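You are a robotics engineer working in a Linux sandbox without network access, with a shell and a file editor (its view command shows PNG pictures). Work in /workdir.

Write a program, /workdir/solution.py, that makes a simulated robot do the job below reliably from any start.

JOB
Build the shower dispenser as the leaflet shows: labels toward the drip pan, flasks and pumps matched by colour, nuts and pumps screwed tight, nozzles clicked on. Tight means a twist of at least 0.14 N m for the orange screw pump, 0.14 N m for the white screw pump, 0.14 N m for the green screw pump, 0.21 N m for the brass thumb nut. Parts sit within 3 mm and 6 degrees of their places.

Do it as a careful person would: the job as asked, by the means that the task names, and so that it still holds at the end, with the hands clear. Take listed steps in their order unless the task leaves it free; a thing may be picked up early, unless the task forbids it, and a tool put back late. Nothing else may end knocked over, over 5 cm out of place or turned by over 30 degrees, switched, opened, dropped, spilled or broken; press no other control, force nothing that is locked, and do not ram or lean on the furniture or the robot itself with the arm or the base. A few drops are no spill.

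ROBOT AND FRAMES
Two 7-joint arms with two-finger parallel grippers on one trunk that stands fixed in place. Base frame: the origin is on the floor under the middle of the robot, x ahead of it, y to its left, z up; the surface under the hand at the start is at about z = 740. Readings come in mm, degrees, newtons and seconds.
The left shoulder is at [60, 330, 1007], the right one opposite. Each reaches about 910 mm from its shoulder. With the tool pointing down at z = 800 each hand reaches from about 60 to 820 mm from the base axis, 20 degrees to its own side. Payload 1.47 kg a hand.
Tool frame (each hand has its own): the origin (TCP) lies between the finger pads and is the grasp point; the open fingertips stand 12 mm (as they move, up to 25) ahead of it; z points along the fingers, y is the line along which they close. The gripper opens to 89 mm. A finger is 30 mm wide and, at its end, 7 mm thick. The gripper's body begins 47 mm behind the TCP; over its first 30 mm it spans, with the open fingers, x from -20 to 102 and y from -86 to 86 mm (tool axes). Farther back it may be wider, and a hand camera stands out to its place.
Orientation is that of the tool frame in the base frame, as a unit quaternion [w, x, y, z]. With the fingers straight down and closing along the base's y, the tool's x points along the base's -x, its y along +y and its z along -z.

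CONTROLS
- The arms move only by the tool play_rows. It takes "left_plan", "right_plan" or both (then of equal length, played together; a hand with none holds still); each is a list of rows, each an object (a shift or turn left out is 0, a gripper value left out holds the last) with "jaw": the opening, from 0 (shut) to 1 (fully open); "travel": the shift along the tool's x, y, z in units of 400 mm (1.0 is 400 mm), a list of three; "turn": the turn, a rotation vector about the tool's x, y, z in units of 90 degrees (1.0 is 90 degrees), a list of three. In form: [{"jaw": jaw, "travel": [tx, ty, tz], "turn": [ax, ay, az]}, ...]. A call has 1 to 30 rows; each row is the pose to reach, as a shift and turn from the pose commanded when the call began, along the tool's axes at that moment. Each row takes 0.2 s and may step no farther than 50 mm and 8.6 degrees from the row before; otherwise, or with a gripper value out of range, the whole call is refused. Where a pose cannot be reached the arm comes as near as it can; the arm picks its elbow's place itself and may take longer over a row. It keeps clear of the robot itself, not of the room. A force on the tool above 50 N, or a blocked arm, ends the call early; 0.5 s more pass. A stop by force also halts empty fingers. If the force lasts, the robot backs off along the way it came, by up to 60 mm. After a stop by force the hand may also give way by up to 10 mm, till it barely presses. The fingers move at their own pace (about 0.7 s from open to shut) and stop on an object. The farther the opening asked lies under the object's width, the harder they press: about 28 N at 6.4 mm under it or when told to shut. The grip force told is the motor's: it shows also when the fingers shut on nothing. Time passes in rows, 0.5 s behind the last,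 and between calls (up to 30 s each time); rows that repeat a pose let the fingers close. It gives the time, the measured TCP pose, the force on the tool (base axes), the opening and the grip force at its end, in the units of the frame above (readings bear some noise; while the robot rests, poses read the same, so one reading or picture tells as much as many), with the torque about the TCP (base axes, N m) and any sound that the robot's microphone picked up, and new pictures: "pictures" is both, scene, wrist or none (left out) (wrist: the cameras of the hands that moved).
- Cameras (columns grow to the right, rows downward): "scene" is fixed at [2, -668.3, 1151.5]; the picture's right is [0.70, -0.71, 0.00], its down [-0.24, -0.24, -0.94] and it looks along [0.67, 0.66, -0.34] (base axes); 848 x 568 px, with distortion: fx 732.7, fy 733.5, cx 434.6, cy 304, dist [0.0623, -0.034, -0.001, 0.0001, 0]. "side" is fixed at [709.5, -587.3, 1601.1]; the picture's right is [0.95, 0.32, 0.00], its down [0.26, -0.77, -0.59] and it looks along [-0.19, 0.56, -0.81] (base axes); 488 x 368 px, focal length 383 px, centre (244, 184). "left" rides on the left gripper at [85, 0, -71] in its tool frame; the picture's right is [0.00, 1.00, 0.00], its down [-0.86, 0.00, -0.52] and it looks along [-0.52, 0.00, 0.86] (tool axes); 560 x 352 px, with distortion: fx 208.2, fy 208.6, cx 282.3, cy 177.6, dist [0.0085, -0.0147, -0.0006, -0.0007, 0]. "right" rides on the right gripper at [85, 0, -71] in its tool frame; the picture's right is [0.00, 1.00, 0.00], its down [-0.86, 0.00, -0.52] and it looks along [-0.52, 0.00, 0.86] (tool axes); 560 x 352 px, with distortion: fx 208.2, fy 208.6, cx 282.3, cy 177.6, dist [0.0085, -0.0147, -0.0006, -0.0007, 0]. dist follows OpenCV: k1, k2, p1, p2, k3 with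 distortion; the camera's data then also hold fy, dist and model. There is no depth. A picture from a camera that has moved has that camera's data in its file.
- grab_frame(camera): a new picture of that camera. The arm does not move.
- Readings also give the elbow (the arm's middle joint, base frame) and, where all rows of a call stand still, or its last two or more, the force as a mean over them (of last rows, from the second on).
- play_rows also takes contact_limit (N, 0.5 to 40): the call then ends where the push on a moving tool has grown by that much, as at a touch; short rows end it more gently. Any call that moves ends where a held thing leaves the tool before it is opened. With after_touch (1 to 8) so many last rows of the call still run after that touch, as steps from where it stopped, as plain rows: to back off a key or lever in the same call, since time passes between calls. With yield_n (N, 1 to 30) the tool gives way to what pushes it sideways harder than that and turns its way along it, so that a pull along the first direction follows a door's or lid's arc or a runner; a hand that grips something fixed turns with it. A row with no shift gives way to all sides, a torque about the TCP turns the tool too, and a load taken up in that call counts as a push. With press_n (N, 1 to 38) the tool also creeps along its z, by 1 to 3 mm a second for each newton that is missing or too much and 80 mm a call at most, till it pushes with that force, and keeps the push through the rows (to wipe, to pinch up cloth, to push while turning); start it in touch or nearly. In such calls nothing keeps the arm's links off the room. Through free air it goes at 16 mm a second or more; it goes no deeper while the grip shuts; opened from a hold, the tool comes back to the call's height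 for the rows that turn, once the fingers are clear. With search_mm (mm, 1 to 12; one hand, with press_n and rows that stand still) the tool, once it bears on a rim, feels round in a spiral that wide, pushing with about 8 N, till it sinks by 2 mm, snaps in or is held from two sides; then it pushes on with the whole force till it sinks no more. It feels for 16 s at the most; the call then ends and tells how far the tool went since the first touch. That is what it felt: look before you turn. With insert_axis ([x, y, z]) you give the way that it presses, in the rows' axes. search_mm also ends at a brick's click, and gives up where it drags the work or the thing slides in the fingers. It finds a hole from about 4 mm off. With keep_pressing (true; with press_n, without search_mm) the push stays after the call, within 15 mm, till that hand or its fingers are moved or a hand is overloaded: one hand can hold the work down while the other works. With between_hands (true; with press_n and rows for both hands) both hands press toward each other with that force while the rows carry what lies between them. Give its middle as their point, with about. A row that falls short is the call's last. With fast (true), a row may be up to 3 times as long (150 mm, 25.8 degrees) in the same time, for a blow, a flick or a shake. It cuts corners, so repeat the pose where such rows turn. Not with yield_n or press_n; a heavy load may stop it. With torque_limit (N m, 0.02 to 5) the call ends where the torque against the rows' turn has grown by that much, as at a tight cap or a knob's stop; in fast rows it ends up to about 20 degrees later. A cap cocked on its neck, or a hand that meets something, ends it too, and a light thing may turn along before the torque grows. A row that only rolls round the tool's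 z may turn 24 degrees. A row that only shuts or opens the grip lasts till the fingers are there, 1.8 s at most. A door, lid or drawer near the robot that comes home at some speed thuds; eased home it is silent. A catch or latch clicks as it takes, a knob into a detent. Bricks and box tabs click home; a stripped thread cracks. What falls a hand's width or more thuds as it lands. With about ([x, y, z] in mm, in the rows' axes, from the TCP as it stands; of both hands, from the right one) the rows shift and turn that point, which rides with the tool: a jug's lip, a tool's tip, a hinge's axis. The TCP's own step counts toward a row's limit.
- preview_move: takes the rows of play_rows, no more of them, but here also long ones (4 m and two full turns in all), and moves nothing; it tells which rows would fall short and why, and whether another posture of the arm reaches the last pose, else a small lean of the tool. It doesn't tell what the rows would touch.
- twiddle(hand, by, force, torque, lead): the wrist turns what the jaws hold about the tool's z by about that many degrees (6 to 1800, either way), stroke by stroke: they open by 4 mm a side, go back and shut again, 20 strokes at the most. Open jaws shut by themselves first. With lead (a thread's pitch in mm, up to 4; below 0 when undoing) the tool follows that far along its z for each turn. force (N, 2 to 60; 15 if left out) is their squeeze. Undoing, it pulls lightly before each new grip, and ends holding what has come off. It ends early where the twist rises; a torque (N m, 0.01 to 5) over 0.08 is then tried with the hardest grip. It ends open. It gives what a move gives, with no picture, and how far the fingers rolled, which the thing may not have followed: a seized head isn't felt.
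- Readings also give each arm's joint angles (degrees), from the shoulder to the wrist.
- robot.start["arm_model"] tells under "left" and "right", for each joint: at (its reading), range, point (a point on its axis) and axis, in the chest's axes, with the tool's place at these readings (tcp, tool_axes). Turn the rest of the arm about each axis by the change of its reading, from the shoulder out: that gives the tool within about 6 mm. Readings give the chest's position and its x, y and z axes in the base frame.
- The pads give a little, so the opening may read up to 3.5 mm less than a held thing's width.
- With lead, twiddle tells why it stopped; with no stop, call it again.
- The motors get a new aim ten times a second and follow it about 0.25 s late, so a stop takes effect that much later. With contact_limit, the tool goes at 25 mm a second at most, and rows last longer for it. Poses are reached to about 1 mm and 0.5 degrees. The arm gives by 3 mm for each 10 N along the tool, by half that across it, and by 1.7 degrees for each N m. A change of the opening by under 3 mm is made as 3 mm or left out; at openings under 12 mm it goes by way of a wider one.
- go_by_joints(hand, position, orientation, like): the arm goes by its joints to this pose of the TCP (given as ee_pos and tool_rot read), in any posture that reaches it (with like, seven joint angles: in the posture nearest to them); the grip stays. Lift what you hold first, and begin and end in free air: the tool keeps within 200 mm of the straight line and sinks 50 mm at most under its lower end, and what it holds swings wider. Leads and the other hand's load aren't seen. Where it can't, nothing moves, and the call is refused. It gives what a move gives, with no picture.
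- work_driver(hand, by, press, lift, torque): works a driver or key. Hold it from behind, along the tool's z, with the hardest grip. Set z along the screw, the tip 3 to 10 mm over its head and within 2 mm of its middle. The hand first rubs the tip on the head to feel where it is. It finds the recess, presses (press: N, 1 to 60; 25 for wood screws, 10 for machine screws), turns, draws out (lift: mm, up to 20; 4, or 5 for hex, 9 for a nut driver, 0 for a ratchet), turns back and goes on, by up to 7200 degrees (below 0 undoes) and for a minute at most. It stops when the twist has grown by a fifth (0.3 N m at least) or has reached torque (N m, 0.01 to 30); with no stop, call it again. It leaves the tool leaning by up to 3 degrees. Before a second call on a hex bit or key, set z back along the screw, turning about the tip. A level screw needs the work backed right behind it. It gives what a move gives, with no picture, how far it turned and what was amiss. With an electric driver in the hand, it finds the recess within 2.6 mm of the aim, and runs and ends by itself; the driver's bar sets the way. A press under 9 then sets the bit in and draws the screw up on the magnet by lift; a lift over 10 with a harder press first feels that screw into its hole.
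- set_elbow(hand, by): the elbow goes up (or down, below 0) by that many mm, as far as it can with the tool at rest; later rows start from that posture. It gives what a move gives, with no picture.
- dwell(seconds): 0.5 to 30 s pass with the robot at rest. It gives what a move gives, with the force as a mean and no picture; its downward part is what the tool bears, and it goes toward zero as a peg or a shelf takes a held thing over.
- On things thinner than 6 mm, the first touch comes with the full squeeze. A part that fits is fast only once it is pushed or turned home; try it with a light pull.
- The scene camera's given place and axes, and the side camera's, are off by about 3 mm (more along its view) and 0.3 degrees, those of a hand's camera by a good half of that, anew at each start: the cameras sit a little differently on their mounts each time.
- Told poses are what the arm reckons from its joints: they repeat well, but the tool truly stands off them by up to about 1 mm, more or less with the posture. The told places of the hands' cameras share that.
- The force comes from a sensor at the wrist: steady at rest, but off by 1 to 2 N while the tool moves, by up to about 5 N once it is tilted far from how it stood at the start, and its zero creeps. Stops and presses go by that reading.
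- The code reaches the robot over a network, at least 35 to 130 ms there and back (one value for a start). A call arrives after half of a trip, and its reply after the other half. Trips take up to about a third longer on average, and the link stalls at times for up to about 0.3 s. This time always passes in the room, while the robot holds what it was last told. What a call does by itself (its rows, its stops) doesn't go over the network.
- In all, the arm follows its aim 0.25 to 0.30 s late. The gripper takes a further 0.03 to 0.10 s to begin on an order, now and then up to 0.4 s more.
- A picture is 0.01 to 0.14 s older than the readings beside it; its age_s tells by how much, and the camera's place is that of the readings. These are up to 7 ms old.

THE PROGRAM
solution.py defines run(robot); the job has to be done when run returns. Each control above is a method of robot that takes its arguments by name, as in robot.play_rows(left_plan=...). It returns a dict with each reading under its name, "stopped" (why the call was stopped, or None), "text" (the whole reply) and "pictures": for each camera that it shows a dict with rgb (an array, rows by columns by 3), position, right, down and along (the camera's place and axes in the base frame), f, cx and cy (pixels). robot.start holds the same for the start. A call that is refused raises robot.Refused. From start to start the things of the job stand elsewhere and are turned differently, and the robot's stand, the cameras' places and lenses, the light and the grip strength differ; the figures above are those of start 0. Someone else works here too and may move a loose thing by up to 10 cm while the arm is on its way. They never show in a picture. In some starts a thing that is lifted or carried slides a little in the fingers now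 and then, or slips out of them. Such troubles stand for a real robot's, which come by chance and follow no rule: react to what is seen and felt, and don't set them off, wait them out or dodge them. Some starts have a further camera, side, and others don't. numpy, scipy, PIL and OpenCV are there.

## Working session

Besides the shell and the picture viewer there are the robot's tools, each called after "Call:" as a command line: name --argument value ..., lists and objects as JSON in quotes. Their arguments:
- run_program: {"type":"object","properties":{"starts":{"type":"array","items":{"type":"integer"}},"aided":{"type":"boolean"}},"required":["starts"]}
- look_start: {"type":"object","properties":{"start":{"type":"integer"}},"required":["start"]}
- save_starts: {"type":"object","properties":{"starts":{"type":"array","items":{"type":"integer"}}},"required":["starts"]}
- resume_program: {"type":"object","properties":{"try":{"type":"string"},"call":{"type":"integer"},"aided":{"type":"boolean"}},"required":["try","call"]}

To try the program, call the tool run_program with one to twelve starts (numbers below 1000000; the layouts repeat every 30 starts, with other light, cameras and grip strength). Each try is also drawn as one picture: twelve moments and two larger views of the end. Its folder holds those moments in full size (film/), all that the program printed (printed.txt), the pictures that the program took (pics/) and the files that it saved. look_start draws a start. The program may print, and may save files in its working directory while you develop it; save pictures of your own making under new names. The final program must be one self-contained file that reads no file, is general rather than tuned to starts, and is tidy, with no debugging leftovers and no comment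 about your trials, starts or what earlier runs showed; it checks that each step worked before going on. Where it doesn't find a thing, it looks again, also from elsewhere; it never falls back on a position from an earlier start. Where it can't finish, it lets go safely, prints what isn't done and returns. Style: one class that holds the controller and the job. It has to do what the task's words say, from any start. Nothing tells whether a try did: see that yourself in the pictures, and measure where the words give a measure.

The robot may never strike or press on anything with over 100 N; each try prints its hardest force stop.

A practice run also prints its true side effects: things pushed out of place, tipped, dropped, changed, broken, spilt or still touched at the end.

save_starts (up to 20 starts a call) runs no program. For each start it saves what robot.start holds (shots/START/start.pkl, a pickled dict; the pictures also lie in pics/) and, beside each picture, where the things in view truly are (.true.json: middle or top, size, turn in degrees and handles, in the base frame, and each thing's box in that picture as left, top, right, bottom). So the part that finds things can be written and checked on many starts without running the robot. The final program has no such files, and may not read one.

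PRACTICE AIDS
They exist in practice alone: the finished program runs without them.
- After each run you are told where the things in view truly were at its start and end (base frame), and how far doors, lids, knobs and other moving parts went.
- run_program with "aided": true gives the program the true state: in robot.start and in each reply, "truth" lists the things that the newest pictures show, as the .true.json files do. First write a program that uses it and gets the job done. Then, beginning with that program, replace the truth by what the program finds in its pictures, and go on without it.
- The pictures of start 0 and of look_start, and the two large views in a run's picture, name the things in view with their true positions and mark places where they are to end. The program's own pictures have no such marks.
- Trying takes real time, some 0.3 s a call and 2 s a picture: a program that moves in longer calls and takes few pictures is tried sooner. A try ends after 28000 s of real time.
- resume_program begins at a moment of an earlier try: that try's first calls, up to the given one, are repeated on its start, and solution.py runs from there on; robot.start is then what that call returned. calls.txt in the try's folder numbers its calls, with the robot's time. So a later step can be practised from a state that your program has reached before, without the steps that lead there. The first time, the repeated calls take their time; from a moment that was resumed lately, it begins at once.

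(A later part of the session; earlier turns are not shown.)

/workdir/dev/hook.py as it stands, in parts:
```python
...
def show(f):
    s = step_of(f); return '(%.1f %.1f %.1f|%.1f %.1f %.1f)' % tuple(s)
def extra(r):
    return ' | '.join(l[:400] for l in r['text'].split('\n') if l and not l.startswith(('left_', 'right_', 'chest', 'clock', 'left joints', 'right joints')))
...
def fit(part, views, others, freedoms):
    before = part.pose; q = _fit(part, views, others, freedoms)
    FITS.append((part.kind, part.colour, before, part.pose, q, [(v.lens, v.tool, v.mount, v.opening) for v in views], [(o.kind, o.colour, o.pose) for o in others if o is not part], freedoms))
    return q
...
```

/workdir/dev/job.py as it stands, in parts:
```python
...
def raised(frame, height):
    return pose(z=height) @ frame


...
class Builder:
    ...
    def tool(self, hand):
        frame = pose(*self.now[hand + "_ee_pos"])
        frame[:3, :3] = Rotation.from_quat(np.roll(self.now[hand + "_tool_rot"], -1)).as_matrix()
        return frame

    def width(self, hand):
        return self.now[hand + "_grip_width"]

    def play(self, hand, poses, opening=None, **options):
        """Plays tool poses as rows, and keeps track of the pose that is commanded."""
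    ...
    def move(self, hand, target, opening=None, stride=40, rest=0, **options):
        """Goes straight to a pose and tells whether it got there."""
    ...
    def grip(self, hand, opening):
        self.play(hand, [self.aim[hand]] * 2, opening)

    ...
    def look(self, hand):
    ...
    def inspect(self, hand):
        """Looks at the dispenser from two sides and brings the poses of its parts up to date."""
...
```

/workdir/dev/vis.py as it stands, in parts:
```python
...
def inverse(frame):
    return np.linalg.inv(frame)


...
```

```bash
cd /workdir && cat dev/vis2.py dev/hook.py dev/build.py dev/e1.py
```

```text
# ------------------------------------------------------------------------ search by colour

TABLE_Z, CELL = 740.0, 2.5
AREA = np.stack(np.meshgrid(np.arange(320, 890, CELL), np.arange(-600, 600, CELL), indexing="ij"), -1)
# Per kind: the heights at which its outline is looked for, and the period of its symmetry.
OUTLINES = {
    "base": ([15], 360), "pan": ([16], 180), "grid": ([14], 180), "yoke": ([5], 180),
    "flask": ([15, 60, 100], 90), "sleeve": ([10, 50, 100], 0), "nut": ([12], 0),
    "pump": ([12], 0), "nozzle": ([14], 360),
}


def colour_masks(view):
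    """Which pixels show which colour, and under None which are not hidden by the hand."""
    if view.masks is None:
        camera = view.tool @ view.mount
        floor = carry(inverse(camera), np.c_[AREA[30:190:4, ::4].reshape(-1, 2), np.full(40 * 120, TABLE_Z)])
        floor = floor[in_picture(view, floor)]
        logs = np.log(view.image.clip(0) + 4)
        table = pick_pixels(logs, project(view, floor)[None])[0]
        table = table[table.mean(1) > np.percentile(table.mean(1), 30)]
        red, green, blue = np.moveaxis(logs, -1, 0)
        light = logs.mean(-1) - np.median(table.mean(1))
        u = red - green - np.median(table[:, 0] - table[:, 1])
        v = green - blue - np.median(table[:, 1] - table[:, 2])
        pale = (light > -0.6) & (-0.2 < u) & (-0.3 < v) & (u + v < -0.085)
        free = np.ones(light.shape, np.uint8)
        free[-22:] = 0
        corners = np.array(list(itertools.product((-1, 1), repeat=3)))
        for solid in gripper_shape(view.opening)[:8]:
            outline = project(view, carry(inverse(view.mount), solid[MIDDLE] + corners * (solid[HALF] + 2)))
            cv2.fillConvexPoly(free, cv2.convexHull(outline.astype(np.int32)), 0)
        masks = {"black": (light < -0.65) & (abs(u) < 0.25) & (abs(v) < 0.35), "steel": pale, "white": pale,
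                 "orange": (u > 0.33) & (v > 0.25), "brass": (0 < u) & (u < 0.33) & (v > 0.45),
                 "green": (u < -0.3) & (v > -0.08), "blue": (u < -0.2) & (v < -0.25), None: free}
        view.masks = {name: (mask * free).astype(np.float32) for name, mask in masks.items()}
    return view.masks


def colour_layer(views, colour, height):
    """For each cell of a level plane, the share of the views that show the colour there."""
    total, votes = 0.0, 1e-6
    for view in views:
        if height not in view.layers:
            points = carry(inverse(view.tool @ view.mount), np.dstack([AREA, np.full(AREA.shape[:2], height)]))
            pixels = project(view, points).astype(np.float32)
            weight = in_picture(view, points) * (300 / np.linalg.norm(points, axis=-1).clip(200)) ** 3
            view.layers[height] = pixels, weight.astype(np.float32)
        pixels, weight = view.layers[height]
        masks = colour_masks(view)
        total = total + weight * pick_pixels(masks[colour], pixels)
        votes = votes + weight * pick_pixels(masks[None], pixels)
    return (total / (votes + 0.05)).astype(np.float32)


def distance_to(shape, points):
    """Distance of points in a shape's frame from its surface, below zero inside."""
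    away = abs(points[..., None, :] - shape[:, MIDDLE])
    out = away - shape[:, HALF]
    radial = np.hypot(away[..., 0], away[..., 1]) - shape[:, 4]
    out[..., :2] = np.where(shape[:, [ROUND]] > 0, np.stack([radial, 0 * radial - 1e3], -1), out[..., :2])
    return (np.linalg.norm(out.clip(0), axis=-1) + out.max(-1).clip(None, 0)).min(-1)


def likely_places(part, views, foot, taken, count):
    """Upright poses at which the part's colour has the part's outline, the best first."""
    heights, period = OUTLINES[part.kind]
    solids = part.shape[(part.shape[:, COLOUR] == np.log(COLOURS[part.colour])).all(1)].copy()
    size = int(np.linalg.norm(abs(solids[:, 1:3]) + solids[:, 4:6], axis=1).max() / CELL) + 5
    cells = np.stack(np.meshgrid(*[np.arange(-size, size + 1) * CELL] * 2, [0], indexing="ij"), -1)[:, :, 0]
    layer = np.mean([colour_layer(views, part.colour, TABLE_Z + foot + height) for height in heights], 0)
    solids = solids[abs(solids[:, 3] - heights[0]) <= solids[:, 6]]
    solids[:, 6] = 1e3
    yaws = np.arange(-period / 2, period / 2, 5 if size > 30 else 15) if period else np.zeros(1)
    scores = []
    for yaw in yaws:
        gap = distance_to(solids, carry(pose(yaw=-yaw), cells))
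        inside, around = gap < 0.5, (gap > 3) & (gap < 11)
        scores.append(cv2.filter2D(layer, -1, (inside / inside.sum() - around / around.sum()).astype(np.float32)))
    score, turn = np.max(scores, 0), yaws[np.argmax(scores, 0)]
    for other in taken:
        points = carry(inverse(other.pose), np.dstack([AREA, np.full(score.shape, TABLE_Z)]))
        low, high = (other.shape[0, MIDDLE] + side * (other.shape[0, HALF] + 6) for side in (-1, 1))
        score[((points > low) & (points < high))[..., :2].all(-1)] = 0
    places = []
    while len(places) < count and score.max() > 0.12:
        cell = np.unravel_index(score.argmax(), score.shape)
        places.append((float(score[cell]), pose(*AREA[cell], TABLE_Z + foot, turn[cell])))
        score[np.linalg.norm(AREA - AREA[cell], axis=-1) < 22 + size * CELL / 4] = 0
    return places


def on_table(part, shift=4.0):
    """The freedoms of a part that stands upright."""
    length = np.linalg.norm(abs(part.shape[:, 1:3]) + part.shape[:, 4:6], axis=1).max()
    return np.diag([shift, shift, 0, 0, 0, min(12, 70 * shift / length) if OUTLINES[part.kind][1] else 0])


def views_of(part, views, count):
    """The views that show the part from nearest."""
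    def distance(view):
        middle = carry(inverse(view.tool @ view.mount) @ part.pose, part.shape[0, MIDDLE])
        if not in_picture(view, middle, 12):
            return 1e9
        free = pick_pixels(colour_masks(view)[None], project(view, middle)[None, None]).item()
        return np.linalg.norm(middle) + 300 * (1 - free)
    return [view for view in sorted(views, key=distance)[:count] if distance(view) < 1e9]


def colour_share(part, views, others):
    """The share of the part's visible surface that shows its colour (nan if it is hidden)."""
    own = (part.shape[:, COLOUR] == np.log(COLOURS[part.colour])).all(1)
    spread = np.random.default_rng(0).uniform(-0.8, 0.8, (120, 1, 3))
    points = carry(part.pose, (part.shape[own, MIDDLE] + spread * part.shape[own, HALF]).reshape(-1, 3))
    shown = []
    for view in views:
        camera = view.tool @ view.mount
        local = carry(inverse(camera), points)
        owner = cast(scenery(view, part, others), camera[:3, 3], unit(points - camera[:3, 3]))[2]
        masks, pixels = colour_masks(view), project(view, local)[None]
        seen = in_picture(view, local) & (owner[:, 0] == 0) & (pick_pixels(masks[None], pixels)[0] > 0.9)
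        shown += list(pick_pixels(masks[part.colour], pixels)[0][seen][own[owner[seen, 1]]])
    return np.mean(shown) if len(shown) > 0.25 * len(points) else np.nan


def search(part, views, others, foot=0.0):
    """Looks for the part all over the table; gives it the best pose and tells how well that fits."""
    places, best = likely_places(part, views, foot, others, 3), (0.0, 0.0, part.pose)
    for (score, place), turn in itertools.product(places, (0, 30, 60) if part.kind == "flask" else [0]):
        if score > 0.5 * places[0][0]:
            part.pose = place @ pose(yaw=turn)
            quality = fit(part, views_of(part, views, 4), others, on_table(part))
            best = max(best, (quality * score, quality, part.pose), key=lambda found: found[0])
    part.pose = best[2]
    return best[1]


def label_marks(flask, views, others):
    """For each side of the flask, how much print the views show on it (nan where none sees it)."""
    across, height = np.meshgrid(np.arange(-13, 13.1, 1.0), np.arange(30, 90.1, 1.0))
    marks = []
    for side in range(4):
        face, found = flask.pose @ pose(yaw=90 * side), []
        points = carry(face, np.dstack([0 * across - 22, across, height]))
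        for view in views:
            camera = view.tool @ view.mount
            rays = points - camera[:3, 3]
            local = carry(inverse(camera), points)
            sharpness = unit(rays[30, 13]) @ face[:3, 0] / np.linalg.norm(rays[30, 13])
            if sharpness > 1 / 900 and in_picture(view, local).all():
                owner = cast(scenery(view, flask, others), camera[:3, 3], unit(rays.reshape(-1, 3)))[2]
                seen = owner[:, 0].reshape(height.shape) == 0
                rows = ndimage.binary_erosion(seen[:, 4:-4].all(1), iterations=3, border_value=1)
                if rows.mean() > 0.6:
                    shade = np.log(pick_pixels(view.image, project(view, local))[:, 7:-7].mean((1, 2)) + 4)
                    found.append((sharpness, np.std((shade - ndimage.gaussian_filter1d(shade, 5, mode="nearest"))[rows])))
        marks.append(max(found)[1] if found else np.nan)
    return np.array(marks)


# ---- dev only
import pickle, base64, traceback, time, zlib
np.set_printoptions(suppress=True, linewidth=200, precision=2)
def show(f):
    s = step_of(f); return '(%.1f %.1f %.1f|%.1f %.1f %.1f)' % tuple(s)
def extra(r):
    return ' | '.join(l[:400] for l in r['text'].split('\n') if l and not l.startswith(('left_', 'right_', 'chest', 'clock', 'left joints', 'right joints')))
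class Tap:
    def __init__(s, robot): s.r, s.start, s.log = robot, robot.start, []
    def __getattr__(s, n):
        f = getattr(s.r, n)
        if not callable(f) or n == 'Refused': return f
        def g(**k):
            r = f(**k); s.log.append((n, k, dict(r))); return r
        return g
FITS = []; _fit = fit
def fit(part, views, others, freedoms):
    before = part.pose; q = _fit(part, views, others, freedoms)
    FITS.append((part.kind, part.colour, before, part.pose, q, [(v.lens, v.tool, v.mount, v.opening) for v in views], [(o.kind, o.colour, o.pose) for o in others if o is not part], freedoms))
    return q
def run(robot):
    tap = Tap(robot); b = Builder(tap); first = 0; n0 = 0; cps = {}
    try:
        if STATE:
            first, n0, st = pickle.loads(zlib.decompress(base64.b64decode(STATE))); b.__dict__.update(st); n0 = N0 or n0
        else:
            b.survey()
        for i, step in enumerate(b.steps()):
            if i < first: continue
            cps[i] = pickle.dumps((i, n0 + len(tap.log), {k: v for k, v in b.__dict__.items() if k not in ('robot', 'now')}))
            if i >= LAST: break
            print(f'== step {i} {step[0]} {step[1]} call {n0 + len(tap.log)} t={b.now["clock"]} cpu={time.process_time():.0f}')
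            if b.install(*step):
                cps[100 + i] = pickle.dumps((100 + i, n0 + len(tap.log), {k: v for k, v in b.__dict__.items() if k not in ('robot', 'now')}))
                print('stopped at call', n0 + len(tap.log)); break
        if EXTRA: exec(EXTRA, globals(), dict(b=b, self=b, robot=tap))
        cps[200] = pickle.dumps((200, n0 + len(tap.log), {k: v for k, v in b.__dict__.items() if k not in ('robot', 'now')})); print('end call', n0 + len(tap.log))
        if not b.held and b.hand and not EXTRA: b.park(b.hand)
    except Exception:
        print(traceback.format_exc()[-1200:])
    pickle.dump(cps, open('cps.pkl', 'wb')); pickle.dump((tap.log, FITS), open('log.pkl', 'wb'))
# build.py [final] [from=RUN:STEP] [last=N] [extra=FILE]
import sys,pickle,base64,zlib,glob
a=dict(x.split('=') if '=' in x else (x,1) for x in sys.argv[1:])
s=''.join(open('/workdir/dev/'+f).read() for f in('vis.py','vis2.py','job.py'))
if 'final' not in a:
    st=''
    if 'from' in a:
        r,i=a['from'].split(':');d=glob.glob(f'/workdir/runs/{r}*')[0];c=pickle.load(open(d+'/cps.pkl','rb'))[int(i)]
        st=base64.b64encode(zlib.compress(c)).decode();print('resume',d,'call',pickle.loads(c)[1])
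    s+=open('/workdir/dev/hook.py').read()+f"STATE={st!r}\nN0={a.get('n0',0)}\nSTOP={a.get('stop')!r}\nLAST={a.get('last',99)}\nEXTRA={open(a['extra']).read() if 'extra' in a else ''!r}\n"
open('/workdir/solution.py','w').write(s);compile(s,'s','exec')
g=globals();g['b']=b
nut=b.held;b.held=None;nut.seat=pose(FLASK_X,POST_Y,PLATE+SLEEVE_TOP+6)
b.aim={k:v for k,v in zip(SIDES,map(b.tool,SIDES))};b.inspect('right')
seat=pose(FLASK_X,-FLASK_PITCH,PLATE+SLEEVE_TOP+6)
part=b.loose('pump','green')[0]
plan=b.plan(part,b.base.pose@seat,[0]);print(plan.info)
b.pick(plan);h=plan.hand;g['h']=h
goal=b.base.pose@seat@plan.turn;g['goal']=goal;g['part']=part
def st(t):
    b.play(h,[b.aim[h]]*3)
    print(t,b.now['clock'],show(inverse(goal)@b.tool(h)@inverse(part.grasp)),b.now[h+'_wrist_force'],b.now[h+'_ft_torque'],b.width(h))
g['st']=st
b.travel(h,raised(goal@part.grasp,95));b.in_hand(b.look(h))
b.move(h,raised(goal@part.grasp,22),stride=20,contact_limit=4);b.look(h)
b.play(h,[raised(goal@part.grasp,z) for z in np.arange(20,-2,-1.)],contact_limit=4);st('touch');b.look(h)
b.held=None
for by,tq in ((180,.2),(360,.2),(360,.2),(1800,.2),(200,.3),(200,.45)):
    b.now=robot.twiddle(hand=h,by=by,lead=3,torque=tq);b.aim[h]=b.tool(h);print(extra(b.now));st(by)
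    v=b.look(h);part.pose=v.tool@inverse(part.grasp);q=fit(part,[v],b.parts,np.diag([.3,.3,2,0,0,0]));print('   pump',show(inverse(goal)@part.pose),q)
b.move(h,raised(b.aim[h],45));V=b.inspect(h);q=fit(part,V,b.parts,np.diag([1,1,2,0,0,0]));print('   pump',show(inverse(goal)@part.pose),q)
part.seat=inverse(b.base.pose)@part.pose
seat=pose(*part.seat[:2,3],part.seat[2,3]+24.5)
part=b.loose('nozzle','black')[2];plan=b.plan(part,b.base.pose@seat,[0]);print(plan.info)
b.pick(plan);goal=b.base.pose@seat@plan.turn;g['goal']=goal;g['part']=part
b.travel(h,raised(goal@part.grasp,16));b.in_hand(b.look(h))
b.play(h,[raised(goal@part.grasp,z) for z in np.arange(14,-2,-1.)],contact_limit=4);st('touch');b.look(h)
```

```bash
cd /workdir && cat dev/job.py
```

```text
# --------------------------------------------------------------------------- grips and reach

SIDES = {"left": 1, "right": -1}
DOWN = np.diag([-1.0, 1.0, -1.0, 1.0])
OPEN, ROLLS = 88.7, (15, 300)
ANY_YAW, PITCHES = range(0, 360, 15), (0, -8, 8, -15, 15, -20, 20, -25, 25, -30, 30, -36, 36)
# Per kind: the width that is gripped, the lowest level of the fingertips, how far behind the tips
# the part's axis passes, the yaws of the hand, the turn that leaves the part looking the same,
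# and how far above its place the part first meets what takes it.
GRIPS = {
    "pan": Record(width=42, level=8, depth=8, yaws=(90, 270), period=180, entry=5),
    "grid": Record(width=5.5, level=19, depth=6, yaws=(90, 270), period=180, entry=17),
    "flask": Record(width=44, level=72, depth=18, yaws=(0, 90, 180, 270), period=360, entry=14),
    "sleeve": Record(width=22, level=72, depth=18, yaws=ANY_YAW, period=15, entry=126),
    "yoke": Record(width=38, level=1.2, depth=4, yaws=(90, 270), period=180, entry=21),
    "nut": Record(width=28, level=4, depth=8, yaws=ANY_YAW, period=15, entry=14),
    "pump": Record(width=32, level=3, depth=8, yaws=ANY_YAW, period=15, entry=TUBE + 15),
    "nozzle": Record(width=22, level=3, depth=8, yaws=(0, 180), period=360, entry=10),
}
PECKS = [(0, 0, 0), (1, 0, 0), (-1, 0, 0), (0, 1, 0), (0, -1, 0), (0, 0, 0.4), (0, 0, -0.4),
         (1.3, 1.3, 0), (-1.3, -1.3, 0), (1.3, -1.3, 0), (-1.3, 1.3, 0)]
LEAFLET = np.array([(800 + 0.5 * z, y, TABLE_Z + z) for y in range(-200, 201, 20) for z in range(0, 271, 15)])


def tool_pose(x, y, z, yaw, pitch=0.0):
    """A hand that points down; at yaw 0 its camera is on the robot's side."""
    return pose(x, y, z, yaw) @ twist([0, 0, 0, 0, pitch, 0]) @ DOWN


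def grasp_of(grip, yaw, pitch):
    """The tool's pose in the frame of the part that it holds."""
    lean = np.radians(pitch)
    height = grip.level + 15 * abs(np.sin(lean)) * (grip.level > 2) + grip.depth * np.cos(lean)
    return tool_pose(0, 0, height, yaw, pitch) @ pose(z=grip.depth - fingertip(grip.width))


def overhang(part, grasp):
    """How high over its support a part has to be let go, lest the fingertips touch first."""
    corners = carry(grasp, [(x, 0, fingertip(GRIPS[part.kind].width)) for x in (-15, 15)])
    return max(0.0, 1 - corners[:, 2].min())


def to_wrist(hand, tool):
    return tool[:3, 3] - 247 * tool[:3, 2] - [60, 330 * SIDES[hand], 1007]


def spare_reach(hand, tool):
    x, y, z = to_wrist(hand, tool) @ tool[:3, :3]
    return 649 - np.hypot(np.hypot(x, y) - 76, z)


def bearing(hand, tool):
    x, y, _ = to_wrist(hand, tool)
    return np.degrees(np.arctan2(y, x))


def roll_of(hand, tool):
    """The wrist's roll, from 0 to 360: at both ends the camera faces the shoulder."""
    yaw = np.degrees(np.arctan2(-tool[0, 1], tool[1, 1]))
    return (SIDES[hand] * (yaw - bearing(hand, tool)) + 20) % 360 - 20


def path(hand, start, end, stride):
    """Rows from one tool pose to another that turn the way round which the wrist allows."""
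    turn = SIDES[hand] * (roll_of(hand, end) - roll_of(hand, start)) + bearing(hand, end) - bearing(hand, start)
    lean = step_of(inverse(pose(yaw=turn) @ start) @ end)[3:]
    shift = end[:3, 3] - start[:3, 3]
    count = 1 + int(max(np.linalg.norm(shift) / stride, (abs(turn) + np.linalg.norm(lean)) / 8.2))
    rows = []
    for share in np.arange(1, count + 1) / count:
        rows.append(pose(yaw=share * turn) @ start @ twist([0, 0, 0, *share * lean]))
        rows[-1][:3, 3] = start[:3, 3] + share * shift
    return rows


def raised(frame, height):
    return pose(z=height) @ frame


def at_level(frame, level):
    return raised(frame, level - frame[2, 3])


def surface(thing):
    """Points along all edges of a thing, in the base frame."""
    number, place, _ = edge_points(thing.shape, np.array([0, 1e3, 0]), 5)
    return carry(thing.pose, thing.shape[number, MIDDLE] + place * thing.shape[number, HALF])


def clearance(tool, opening, points):
    points = points[np.linalg.norm(points - tool[:3, 3], axis=1) < 170]
    return distance_to(gripper_shape(opening), carry(inverse(tool), points)).min(initial=50)


# -------------------------------------------------------------------------------- the job

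class Builder:
    """Moves the two arms, keeps track of the parts and builds the dispenser."""

    def __init__(self, robot):
        self.robot, self.now = robot, robot.start
        self.aim = {hand: self.tool(hand) for hand in SIDES}
        self.mounts = {hand: MOUNT for hand in SIDES}
        self.base, self.parts, self.held, self.hand = None, [], None, None

    # ---- moving

    def tool(self, hand):
        frame = pose(*self.now[hand + "_ee_pos"])
        frame[:3, :3] = Rotation.from_quat(np.roll(self.now[hand + "_tool_rot"], -1)).as_matrix()
        return frame

    def width(self, hand):
        return self.now[hand + "_grip_width"]

    def play(self, hand, poses, opening=None, **options):
        """Plays tool poses as rows, and keeps track of the pose that is commanded."""
        steps = [step_of(inverse(self.aim[hand]) @ frame) for frame in poses]
        rows = [{"travel": (step[:3] / 400).tolist(), "turn": (step[3:] / 90).tolist()} for step in steps]
        if opening is not None:
            rows[0]["jaw"] = float(np.clip(opening / OPEN, 0, 1))
        self.now = self.robot.play_rows(**{hand + "_plan": rows}, **options)
        miss = step_of(inverse(poses[-1]) @ self.tool(hand))
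        arrived = not self.now["stopped"] and "press_n" not in options and np.linalg.norm(miss[:3]) < 4
        self.aim[hand] = poses[-1] @ twist(miss * (0.15 if arrived else 1))
        if self.held:
            self.held.pose = self.tool(hand) @ inverse(self.held.grasp)
        return arrived

    def move(self, hand, target, opening=None, stride=40, rest=0, **options):
        """Goes straight to a pose and tells whether it got there."""
        rows = path(hand, self.aim[hand], target, stride)
        while len(rows) > 20:
            if not self.play(hand, rows[:16], opening):
                return False
            rows = rows[16:]
        return self.play(hand, rows + [target] * rest, opening, **options)

    def top(self):
        return max([surface(part)[:, 2].max() for part in self.parts if part is not self.held], default=900)

    def travel(self, hand, target, opening=None):
        """Goes up, across and down to a pose, with the hand and its load over everything."""
        lowest = self.tool(hand)[2, 3] - 35
        if self.held:
            lowest = min(lowest, surface(self.held)[:, 2].min())
        level = self.top() + 12 + self.tool(hand)[2, 3] - lowest
        start = self.aim[hand]
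        if start[2, 3] < level - 1:
            self.move(hand, at_level(start, level))
        if not self.move(hand, at_level(target, max(level, target[2, 3])), opening):
            print("travel fell short", self.now["text"][-400:])
        if target[2, 3] < level - 1:
            self.move(hand, target)

    def grip(self, hand, opening):
        self.play(hand, [self.aim[hand]] * 2, opening)

    def park(self, hand):
        self.travel(hand, tool_pose(400, 400 * SIDES[hand], 1100, 40 * SIDES[hand]))

    # ---- looking

    def look(self, hand):
        self.play(hand, [self.aim[hand]] * 2, pictures="wrist")
        lens, tool = self.now["pictures"][hand], self.tool(hand)
        axes = np.transpose([lens["right"], lens["down"], lens["along"]])
        tool[:3, :3] = Rotation.from_matrix(axes @ MOUNT[:3, :3].T).as_matrix()
        image = cv2.GaussianBlur(np.asarray(lens["rgb"], np.float32), (0, 0), 0.6)
        return Record(image=image, lens=lens, tool=tool, mount=self.mounts[hand],
                      opening=self.width(hand), masks=None, layers={})

    def survey(self):
        views = {hand: [] for hand in SIDES}
        self.park("right")
        for hand, side in SIDES.items():
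            for x, y, z, yaw in ((470, 290, 1000, 15), (620, 290, 1000, 15), (590, 280, 980, 90),
                                 (570, 40, 950, 90), (540, 20, 950, 180), (580, 10, 950, 0)):
                self.travel(hand, tool_pose(x, side * y, z, side * yaw), OPEN)
                views[hand].append(self.look(hand))
            self.park(hand)
        both = views["left"] + views["right"]
        self.base = new_part("base", "black", np.eye(4))
        search(self.base, both, [])
        self.parts = [self.base]
        for hand in SIDES:
            self.mounts[hand] = calibrate(views[hand], self.base, self.parts)
        for kind, colour in (("flask", "orange"), ("flask", "green"), *[("sleeve", "black")] * 2, ("pan", "blue"),
                             ("yoke", "steel"), ("grid", "steel"), ("flask", "white"), *[("nut", "brass")] * 2,
                             ("pump", "orange"), ("pump", "green"), ("pump", "white"), *[("nozzle", "black")] * 3):
            part = new_part(kind, colour, np.eye(4))
            search(part, both, self.parts, {"yoke": 16, "pump": 81.3}.get(kind, 0))
            self.parts.append(part)
        for hand in SIDES:
            self.mounts[hand] = calibrate(views[hand], self.base, self.parts)
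        for part in self.parts[1:]:
            quality = fit(part, views_of(part, both, 4), self.parts, on_table(part, 2))
            if part.kind == "flask":
                marks = label_marks(part, both, self.parts)
                part.pose = part.pose @ pose(yaw=90 * np.argmax(np.nan_to_num(marks, nan=0.02)))
            print(part.kind, part.colour, show(part.pose), round(quality, 2))

    def inspect(self, hand):
        """Looks at the dispenser from two sides and brings the poses of its parts up to date."""
        views, side = [], SIDES[hand]
        x, y, _ = self.base.pose[:3, 3]
        for dx, dy, yaw in ((-10, -20, 90), (5, 0, 0)):
            self.travel(hand, tool_pose(x + dx, y + side * dy, self.top() + 55, side * yaw), OPEN)
            views.append(self.look(hand))
        before = self.base.pose
        quality = fit(self.base, views, self.parts, np.diag([1.5, 1.5, 0.7, 0.05, 0.05, 0.4]))
        print("  base", show(inverse(before) @ self.base.pose), round(quality, 2))
        for part in self.parts:
            if part.seat is not None:
                part.pose = self.base.pose @ part.seat
        return views

    def in_hand(self, view):
        """The held part's pose in the tool's frame, as one view shows it."""
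        part = self.held
        part.pose = view.tool @ inverse(part.grasp)
        quality = fit(part, [view], self.parts, np.diag([1.5, 1.5, 1.5, 1, 1, 1]))
        print("  held", show(part.grasp @ inverse(view.tool) @ part.pose), round(quality, 2))
        seen, part.pose = inverse(view.tool) @ part.pose, view.tool @ inverse(part.grasp)
        return seen

    # ---- planning

    def effort(self, hand, tool, opening, points, level):
        """How awkward a tool pose is; infinite if the arm can't get there from above."""
        spare = min(spare_reach(hand, tool), spare_reach(hand, at_level(tool, level)))
        roll = roll_of(hand, tool)
        if spare < 5 or not ROLLS[0] < roll < ROLLS[1] or (gap := clearance(tool, opening, points)) < 1.5:
            return np.inf
        return 12 / min(gap, 15) + 20 / min(spare, 40) + abs(roll - 50) / 200

    def plan(self, part, goal, pitches=PITCHES, also=()):
        """The best hand and grasp to bring the part to the goal, and the turn it ends with."""
        grip, best = GRIPS[part.kind], Record(effort=np.inf, part=part)
        points = np.vstack([LEAFLET] + [surface(other) for other in self.parts + list(also) if other is not part])
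        foot = self.top() + 12 - (part.shape[:, 3] - part.shape[:, 6]).min()
        for pitch, hand in itertools.product(pitches, SIDES):
            grasps = {yaw: grasp_of(grip, yaw, pitch) for yaw in grip.yaws}
            drop = overhang(part, grasps[grip.yaws[0]])
            extra = abs(pitch) / 10 + 0.7 * (hand != self.hand)
            if extra + 2.6 > best.effort or drop > part.pose[2, 3] - TABLE_Z + 1:
                continue
            pick, place = ({yaw: self.effort(hand, frame @ grasp, grip.width + room, points, foot + grasp[2, 3])
                            for yaw, grasp in grasps.items()}
                           for frame, room in ((part.pose, 12), (raised(goal, drop + 2), 8)))
            for here, there in itertools.product(grip.yaws, repeat=2):
                if (here - there) % grip.period == 0 and pick[here] + place[there] + extra < best.effort:
                    best = Record(effort=pick[here] + place[there] + extra, part=part, hand=hand,
                                  grasp=grasps[here], turn=pose(yaw=there - here), info=(hand, pitch, here, there))
        return best

    def free_spots(self, part):
        """Upright poses of the part on the bare table, the roomiest first."""
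        points = np.vstack([surface(other) for other in self.parts if other is not part])
        spots = [pose(x, y, TABLE_Z, yaw) for x in range(420, 530, 12) for y in range(-200, 320, 20)
                 for yaw in (0, -15, 15)]
        column = part.shape[:1].copy()
        column[:, 6] = 1e3
        room = [min(distance_to(column, carry(inverse(spot), points)).min(), 70) - abs(spot[1, 3]) / 20
                if carry(spot, column[0, HALF] * [[-1, -1, 0], [-1, 1, 0]])[:, 0].min() > 392 else -1e3
                for spot in spots]
        return [spots[index] for index in np.argsort(room)[::-1] if room[index] > 0]

    def set_aside(self, part, goal, pitches=PITCHES, also=()):
        """Moves a part to a spot on the table from which it can be brought to its goal."""
        for spot in self.free_spots(part)[:60:2]:
            part.pose, stands = spot, part.pose
            onward = self.plan(part, goal, pitches, also)
            part.pose = stands
            if onward.effort < np.inf and (plan := self.plan(part, spot)).effort < np.inf:
                print(" aside", show(spot), plan.info, onward.info)
                self.pick(plan)
                spot = spot @ plan.turn
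                self.travel(plan.hand, raised(spot @ part.grasp, 15))
                self.lower(plan.hand, raised(spot, overhang(part, part.grasp)), 3)
                self.let_go(plan.hand)
                part.pose = at_level(part.pose, TABLE_Z)
                return

    # ---- working

    def use(self, hand):
        if hand != self.hand:
            if self.hand:
                self.park(self.hand)
            self.hand = hand
            self.inspect(hand)

    def let_go(self, hand):
        part, self.held = self.held, None
        self.grip(hand, GRIPS[part.kind].width + 8)
        self.move(hand, raised(self.aim[hand], 45))

    def pick(self, plan):
        hand, part, grasp = plan.hand, plan.part, plan.grasp
        grip, views = GRIPS[part.kind], []
        self.use(hand)
        above = surface(part)[:, 2].max() - part.pose[2, 3] - grip.level + 15
        self.travel(hand, at_level(part.pose @ grasp, self.top() + 50), OPEN)
        for height in (above, None):
            before = part.pose
            views.append(self.look(hand))
            quality = fit(part, views, self.parts, on_table(part, 3 if height else 1) + np.diag([0, 0, 0 if height else 0.5, 0, 0, 0]))
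            print("  seen", show(inverse(before) @ part.pose), round(quality, 2))
            if height:
                self.move(hand, raised(part.pose @ grasp, height), grip.width + 12)
        self.move(hand, part.pose @ grasp, contact_limit=6)
        self.grip(hand, 0)
        self.held, part.grasp = part, inverse(part.pose) @ self.tool(hand)
        held = inverse(part.grasp)
        print("  width", self.width(hand), self.now["stopped"], show(grasp @ held))
        held[1, 3] = 0
        part.grasp = inverse(held)
        self.move(hand, raised(self.aim[hand], 10))
        self.in_hand(self.look(hand))
        print("  force", self.now[hand + "_wrist_force"])

    def lower(self, hand, goal, entry, floor=-1.5):
        """Lowers the held part, gently where it first meets its seat; gives the height that is left."""
        gentle = np.arange(entry + 2, max(entry - 5, floor), -1.0)
        rows = [raised(goal @ self.held.grasp, height) for height in gentle]
        if self.play(hand, rows, contact_limit=3.5):
            self.move(hand, raised(goal @ self.held.grasp, floor), stride=20, contact_limit=7)
        left = step_of(inverse(goal) @ self.held.pose)
        print("  lower", np.round(left, 1), self.now[hand + "_wrist_force"], bool(self.now["stopped"]))
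        return left[2]

    def insert(self, hand, goal, entry, slack):
        """Lowers the held part into its seat; where it lands on a rim, lifts it and tries beside."""
        for x, y, yaw in PECKS:
            aim = goal @ pose(x, y, 0, yaw)
            self.move(hand, raised(aim @ self.held.grasp, entry + 3), rest=1)
            if self.lower(hand, aim, entry) < slack:
                return True
            self.move(hand, raised(aim @ self.held.grasp, entry + 3), stride=10)
        return False

    def feel(self, hand, force):
        down = -self.aim[hand][2, :3]
        self.play(hand, [self.aim[hand]] * 3, press_n=force, search_mm=4, insert_axis=down.tolist())
        print("  feel", extra(self.now))

    def place(self, hand, part, seat):
        grip, drop = GRIPS[part.kind], overhang(part, part.grasp)
        goal = raised(self.base.pose @ seat, drop + 2 * (drop > 1))
        self.travel(hand, raised(self.base.pose @ seat @ part.grasp, grip.entry + 6))
        self.in_hand(self.look(hand))
        if STOP == part.kind:
            self.goal = goal
            return True
        slack = {"nut": 15, "pump": 16, "nozzle": 12}.get(part.kind, min(grip.entry / 2, 10))
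        self.insert(hand, goal, grip.entry - (goal[2, 3] - (self.base.pose @ seat)[2, 3]), slack)
        if part.kind == "nozzle":
            self.feel(hand, 30)
        self.look(hand)
        part.seat = seat
        if part.kind in ("nut", "pump"):
            self.screw(hand, part)
        self.let_go(hand)
        views = self.inspect(hand)
        quality = fit(part, views, self.parts, np.diag([1, 1, 3, 1, 1, 1]))
        print("  placed", show(inverse(self.base.pose @ part.seat) @ part.pose), round(quality, 2))
        part.pose = self.base.pose @ part.seat

    def screw(self, hand, part):
        before = self.tool(hand)
        self.now = self.robot.twiddle(hand=hand, by=1800, lead=2.0, torque=0.3 if part.kind == "nut" else 0.2)
        self.aim[hand] = self.tool(hand)
        print("  screw", show(inverse(before) @ self.tool(hand)), extra(self.now))

    def loose(self, kind, colour):
        return [part for part in self.parts if (part.kind, part.colour) == (kind, colour) and part.seat is None]

    def free_yoke(self):
        """Sets the yoke aside if the flasks, once in, would bar the hand's way to it."""
        yoke, goal = self.loose("yoke", "steel")[0], self.base.pose @ pose(FLASK_X, 0, PLATE + SLEEVE_TOP)
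        coming = [new_part(kind, colour, self.base.pose @ seat)
                  for kind, colour, seat in self.steps() if kind in ("flask", "sleeve")]
        if self.plan(yoke, goal, also=coming).effort > 8:
            self.set_aside(yoke, goal, also=coming)

    def install(self, kind, colour, seat):
        pitches = [0] if kind == "nut" else PITCHES
        if kind == "flask" and colour == "orange":
            self.free_yoke()
        for _ in range(2):
            plan = min((self.plan(part, self.base.pose @ seat, pitches) for part in self.loose(kind, colour)),
                       key=lambda found: found.effort)
            if plan.effort < np.inf:
                break
            self.set_aside(plan.part, self.base.pose @ seat, pitches)
        print(" plan", round(plan.effort, 1), plan.info)
        self.pick(plan)
        return self.place(plan.hand, plan.part, seat @ plan.turn)

    def steps(self):
        pockets = {"orange": FLASK_PITCH, "white": 0, "green": -FLASK_PITCH}
        yield "pan", "blue", pose(PAN_X, 0, PLATE)
        yield "grid", "steel", pose(PAN_X, 0, PLATE + 3.6)
        for colour, y in pockets.items():
            yield "flask", colour, pose(FLASK_X, y, PLATE)
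        for y in (-POST_Y, POST_Y):
            yield "sleeve", "black", pose(FLASK_X, y, PLATE)
        yield "yoke", "steel", pose(FLASK_X, 0, PLATE + SLEEVE_TOP)
        for y in (POST_Y, -POST_Y):
            yield "nut", "brass", pose(FLASK_X, y, PLATE + SLEEVE_TOP + 6)
        for colour, y in pockets.items():
            yield "pump", colour, pose(FLASK_X, y, PLATE + NECK_TOP - 14)
        for colour, y in pockets.items():
            yield "nozzle", "black", pose(FLASK_X, y, PLATE + NECK_TOP + 11)

    def build(self):
        self.survey()
        for step in self.steps():
            self.install(*step)
        for hand in SIDES:
            self.park(hand)


def run(robot):
    Builder(robot).build()
```

```bash
cd /workdir; cat dev/off.py dev/tsurvey.py dev/calls.py dev/mont.py; ls; ls runs/013_start9; ls shots | head -50
```

```text
import pickle,json,glob,time,sys
exec(open('dev/vis.py').read()+open('dev/vis2.py').read())
from io_ import stack
np.set_printoptions(suppress=True,linewidth=200,precision=2)
def mkview(r,h,mount=MOUNT):
    p=r['pictures'][h];tool=np.eye(4);tool[:3,:3]=Rotation.from_matrix(np.array([p['right'],p['down'],p['along']]).T@MOUNT[:3,:3].T).as_matrix();tool[:3,3]=r[h+'_ee_pos']
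    return Record(image=cv2.GaussianBlur(p['rgb'].astype('f4'),(0,0),.6),lens=p,tool=tool,mount=mount,opening=r[h+'_grip_width'],hand=h,masks=None,layers={})
def truth(s):
    al={}
    for f in glob.glob(f'shots/{s%30}/pics/*.true.json'):
        for t in json.load(open(f))['things']: al[(t['name'],tuple(t['centre']))]=t
    out=[]
    for t in al.values():
        k=[k for k in OUTLINES if k in t['name']][-1] if 'yoke' not in t['name'] else 'yoke'
        x,y,z=t['centre'];a=t['yaw']+90
        if k=='nozzle': x+=14.5*np.cos(np.radians(a));y+=14.5*np.sin(np.radians(a))
        out.append((k,x,y,a))
    return out
def draw(view,parts,sc=2):
    im=cv2.resize(view.image.clip(0,255).astype('u1'),None,fx=sc,fy=sc,interpolation=cv2.INTER_CUBIC)
    for p in parts:
        t=trace(view,p,parts,2)
        if t:
            for u,o,w in zip(t.pixel,t.offset,t.weight): cv2.circle(im,tuple(np.round(u*sc+(sc-1)/2).astype(int)),1,(0,255,255) if abs(o)<.9 and w>.3 else (255,0,255),-1)
    return im
exec(open('dev/off.py').read())
for d in sorted(glob.glob('runs/005_start*')):
    s=int(d.split('start')[1])
    if len(sys.argv)>1 and str(s) not in sys.argv[1:]: continue
    t0=time.time();V=[mkview(r,h) for n,k,r in pickle.load(open(d+'/log.pkl','rb')) for h in r['pictures']]
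    base=new_part('base','black',np.eye(4));q=search(base,V,[]);o=f'{s}: '
    for h in('left','right'):
        m=calibrate([v for v in V if v.hand==h],base,[]);o+=f'{step_of(pose(*-MOUNT[:3,3])@m@inverse(MOUNT)@pose(*MOUNT[:3,3]))} {np.r_[base.pose[:3,3],yaw_of(base.pose)]} '
    for v in V: v.layers={};v.masks=None
    P=[base];o=f'{s} base {q:.2f} '
    for k,c,foot in[('flask','orange',0),('flask','green',0),('sleeve','black',0),('sleeve','black',0),('pan','blue',0),('yoke','steel',16),('grid','steel',0),('flask','white',0),('nut','brass',0),('nut','brass',0),('pump','orange',81.3),('pump','green',81.3),('pump','white',81.3)]+[('nozzle','black',0)]*3:
        p=new_part(k,c,np.eye(4));q=search(p,V,P,foot);P.append(p)
    for p in P[1:]:
        k=p.kind;q=fit(p,views_of(p,V,4),P,on_table(p,2));sh=colour_share(p,views_of(p,V,2),P)
        e=min([(np.hypot(x-p.pose[0,3],y-p.pose[1,3]),a) for kk,x,y,a in truth(s) if kk==k]);per=OUTLINES[k][1]
        o+=f"{k[:3]} {q:.2f}/{sh:.2f}/{e[0]:.1f}"+(f"/{wrap(yaw_of(p.pose)-e[1],per):.0f} " if per else ' ')
    print(o,f't={time.time()-t0:.0f}');print('   ',[np.round(100*label_marks(p,V,P),1).tolist() for p in P if p.kind=='flask'])
    pickle.dump((P,[v.mount for v in V]),open(d+'/parts.pkl','wb'))
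# calls.py RUN a b : compact call list
exec(open('dev/off.py').read())
d=glob.glob('runs/'+sys.argv[1]+'*')[0];L,F=pickle.load(open(d+'/log.pkl','rb'))
for i,(n,k,r) in enumerate(L):
    if int(sys.argv[2])<=i<int(sys.argv[3]) and 'clock' in r:
        h=k.get('hand') or ('left' if 'left_plan' in k else 'right')
        o={a:b for a,b in k.items() if not a.endswith('_plan') and a not in('hand','insert_axis')}
        ex=' | '.join(l[:110] for l in r['text'].split('\n') if l and not l.startswith(('left_','right_','chest','clock','left joints','right joints')) and 'pics/' not in l)
        print(i,h[0],r['clock'],r[h+'_ee_pos'],'w',r[h+'_grip_width'],r[h+'_grasp_force'],'F',r[h+'_wrist_force'],'T',r[h+'_ft_torque'],*([np.round(r[h+'_joint angles']).astype(int)] if len(sys.argv)>4 else []),*o.values(),ex[:260])
import sys
from PIL import Image, ImageDraw
def mont(files,out,cols,scale=1.0,crop=None):
    ims=[Image.open(f).convert('RGB') for f in files]
    if crop: ims=[i.crop(crop) for i in ims]
    ims=[i.resize((int(i.width*scale),int(i.height*scale)),Image.LANCZOS) for i in ims]
    w=max(i.width for i in ims);h=max(i.height for i in ims)
    rows=(len(ims)+cols-1)//cols
    M=Image.new('RGB',(w*cols,h*rows))
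    for k,i in enumerate(ims):
        ImageDraw.Draw(i).text((3,3),'/'.join(files[k].split('/')[-3:]),fill=(255,255,0))
        M.paste(i,((k%cols)*w,(k//cols)*h))
    M.save(out)
if __name__=='__main__':
    mont(sys.argv[4:],sys.argv[1],int(sys.argv[2]),float(sys.argv[3]))
dev
pics
runs
shots
solution.py
start0
v
calls.txt
cps.pkl
film
film.png
log.pkl
pics
printed.txt
solution.py
0
1
10
11
12
13
14
15
16
17
18
19
2
20
21
22
23
24
25
26
27
28
29
3
4
5
6
7
8
9
```

View /workdir/start0/pics/000_scene.png

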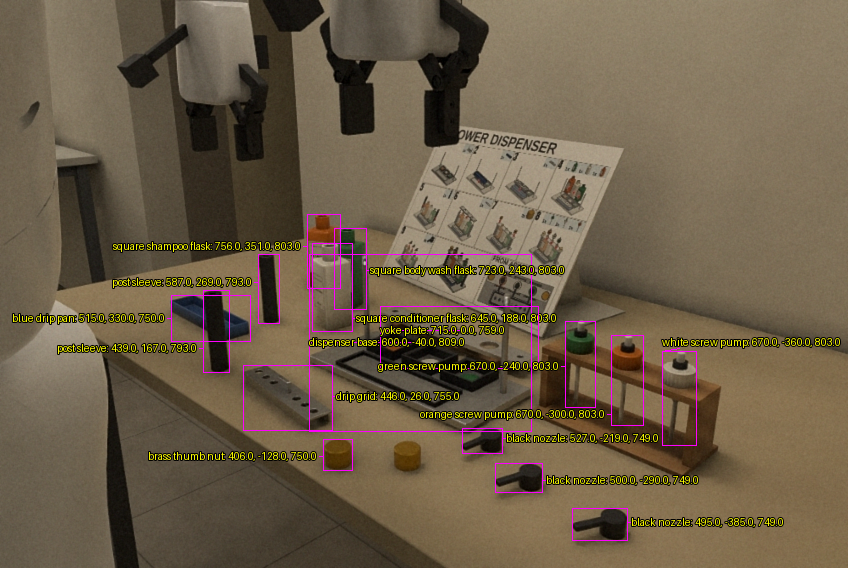

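```bash
cd /workdir && cat > dev/e1.py <<'EOF'
g=globals();g['b']=b
h='right';g['h']=h
part=b.held;g['part']=part
z0=b.tool(h)[2,3];g['z0']=z0
def st(t):
    b.play(h,[b.aim[h]]*3) if t!='x' else 0
    print(t,b.now['clock'],b.now[h+'_ee_pos'],b.now[h+'_wrist_force'],b.now[h+'_ft_torque'],b.width(h))
g['st']=st
st('start')
for lim in (8,8,8,8,8):
    a=b.aim[h]
    b.play(h,[raised(a,-z) for z in np.arange(1,15,1.)],contact_limit=lim);print(extra(b.now));st('x');st(lim)
    if abs(b.now[h+'_wrist_force'][2])>38: break
b.look(h)
b.move(h,raised(b.aim[h],6));st('up')
b.held=None
b.grip(h,32);b.move(h,raised(b.aim[h],45));V=b.inspect(h)
q=fit(part,V,b.parts,np.diag([1,1,3,0,0,3]));print(show(inverse(b.base.pose)@part.pose),q)
EOF
python3 dev/build.py from=013_start9:200 extra=dev/e1.py
```

```text
resume /workdir/runs/013_start9 call 345
```

Call:
resume_program --try "013_start9" --call 345

```text
start 9: the program ran to its end; ended at 894 s after 20 calls; force stops 0; side effects: none; picture: runs/014_start9/film.png
truly, at the start (base frame, mm): dispenser base middle [573.0, -2.0, 809.0], turned -75.0 degrees; square shampoo flask middle [697.0, 381.0, 803.0], turned -121.0 degrees; square conditioner flask middle [629.0, 238.0, 803.0], turned -111.0 degrees; square body wash flask middle [780.0, 218.0, 803.0], turned -115.0 degrees; yoke plate middle [715.0, 0.0, 759.0], turned -90.0 degrees; post sleeve middle [568.0, 233.0, 793.0], turned -118.0 degrees; post sleeve middle [640.0, 342.0, 793.0], turned -80.0 degrees; blue drip pan middle [493.0, 272.0, 750.0], turned -105.0 degrees; drip grid middle [438.0, 54.0, 755.0], turned -91.0 degrees; orange screw pump middle [670.0, -300.0, 803.0], turned -90.0 degrees; black nozzle middle [539.0, -230.0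, 749.0], turned -95.0 degrees; white screw pump middle [670.0, -360.0, 803.0], turned -90.0 degrees; black nozzle middle [530.0, -288.0, 749.0], turned -114.0 degrees; green screw pump middle [670.0, -240.0, 803.0], turned -90.0 degrees; black nozzle middle [556.0, -408.0, 749.0], turned -67.0 degrees; brass thumb nut middle [441.0, -260.0, 750.0], turned -56.0 degrees
truly, at the end (base frame, mm): dispenser base middle [572.0, -2.0, 809.0], turned -75.0 degrees; square shampoo flask middle [583.0, 70.0, 816.0], turned -75.0 degrees; square conditioner flask middle [601.0, 5.0, 816.0], turned 105.0 degrees; square body wash flask middle [618.0, -61.0, 815.0], turned -75.0 degrees; yoke plate middle [601.0, 6.0, 861.0], turned -75.0 degrees; post sleeve middle [632.0, -113.0, 805.0], turned -43.0 degrees; post sleeve middle [570.0, 123.0, 805.0], turned -65.0 degrees; blue drip pan middle [540.0, -11.0, 762.0], turned -75.0 degrees; drip grid middle [542.0, -11.0, 771.0], turned -75.0 degrees; orange screw pump middle [670.0, -300.0, 803.0], turned -90.0 degrees; black nozzle middle [572.0, -230.0, 749.0], turned -30.0 degrees; white screw pump middle [670.0, -360.0, 803.0], turned -90.0 degrees; black nozzle middle [530.0, -288.0, 749.0], turned -114.0 degrees; green screw pump middle [618.0, -61.0, 848.0], turned -74.0 degrees; black nozzle middle [556.0, -408.0, 749.0], turned -67.0 degrees; brass thumb nut middle [569.0, 123.0, 874.0], turned -7.0 degrees
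start 861.3 [618.1, -61.2, 926.1] [0.5, 0.0, -0.2] [0.0, 0.07, -0.02] 22.7
stopped in row 9 (right hand): the force on the tool changed by as much as was asked; the commanded pose now lies on the row's line, as far along as the tool got
x 863.6 [618.0, -61.1, 925.2] [0.4, 0.4, 1.0] [-0.04, 0.07, -0.01] 22.7
8 864.9 [618.0, -61.2, 925.2] [0.4, 0.4, 0.6] [-0.03, 0.07, -0.01] 22.7
stopped in row 9 (right hand): the force on the tool changed by as much as was asked; the commanded pose now lies on the row's line, as far along as the tool got
x 867.2 [617.8, -61.2, 924.2] [0.4, 0.2, -0.4] [-0.03, 0.05, -0.03] 22.7
8 868.5 [617.3, -61.9, 924.6] [0.4, 0.2, -0.3] [-0.03, 0.02, -0.02] 22.7
stopped in row 9 (right hand): the force on the tool changed by as much as was asked; the commanded pose now lies on the row's line, as far along as the tool got
x 870.9 [617.7, -61.4, 924.2] [0.8, 0.5, 0.4] [-0.01, 0.1, -0.01] 22.7
8 872.1 [617.8, -61.5, 924.2] [0.4, 0.4, 0.4] [-0.03, 0.1, -0.02] 22.7
stopped in row 9 (right hand): the force on the tool changed by as much as was asked; the commanded pose now lies on the row's line, as far along as the tool got
x 874.4 [618.1, -61.4, 924.1] [0.5, 0.1, 1.2] [-0.07, 0.11, -0.02] 22.7
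8 875.6 [617.2, -62.0, 924.3] [0.7, 0.6, 0.9] [-0.03, 0.08, -0.02] 22.7
stopped in row 8 (right hand): the force on the tool changed by as much as was asked; the commanded pose now lies on the row's line, as far along as the tool got
x 877.9 [617.6, -61.5, 924.1] [0.7, 0.4, 0.7] [0.01, 0.05, -0.02] 22.7
8 879.1 [617.6, -61.6, 924.1] [0.7, 0.4, 0.7] [-0.02, 0.08, -0.02] 22.7
up 883.9 [617.1, -61.7, 930.1] [0.3, 0.2, 0.2] [-0.03, 0.04, -0.03] 22.7
  base (0.1 -0.2 -0.2|-0.0 -0.0 0.0) 0.83
(28.2 -67.3 165.7|-0.2 -0.1 0.1) 0.06429837754376157
end call 365
```

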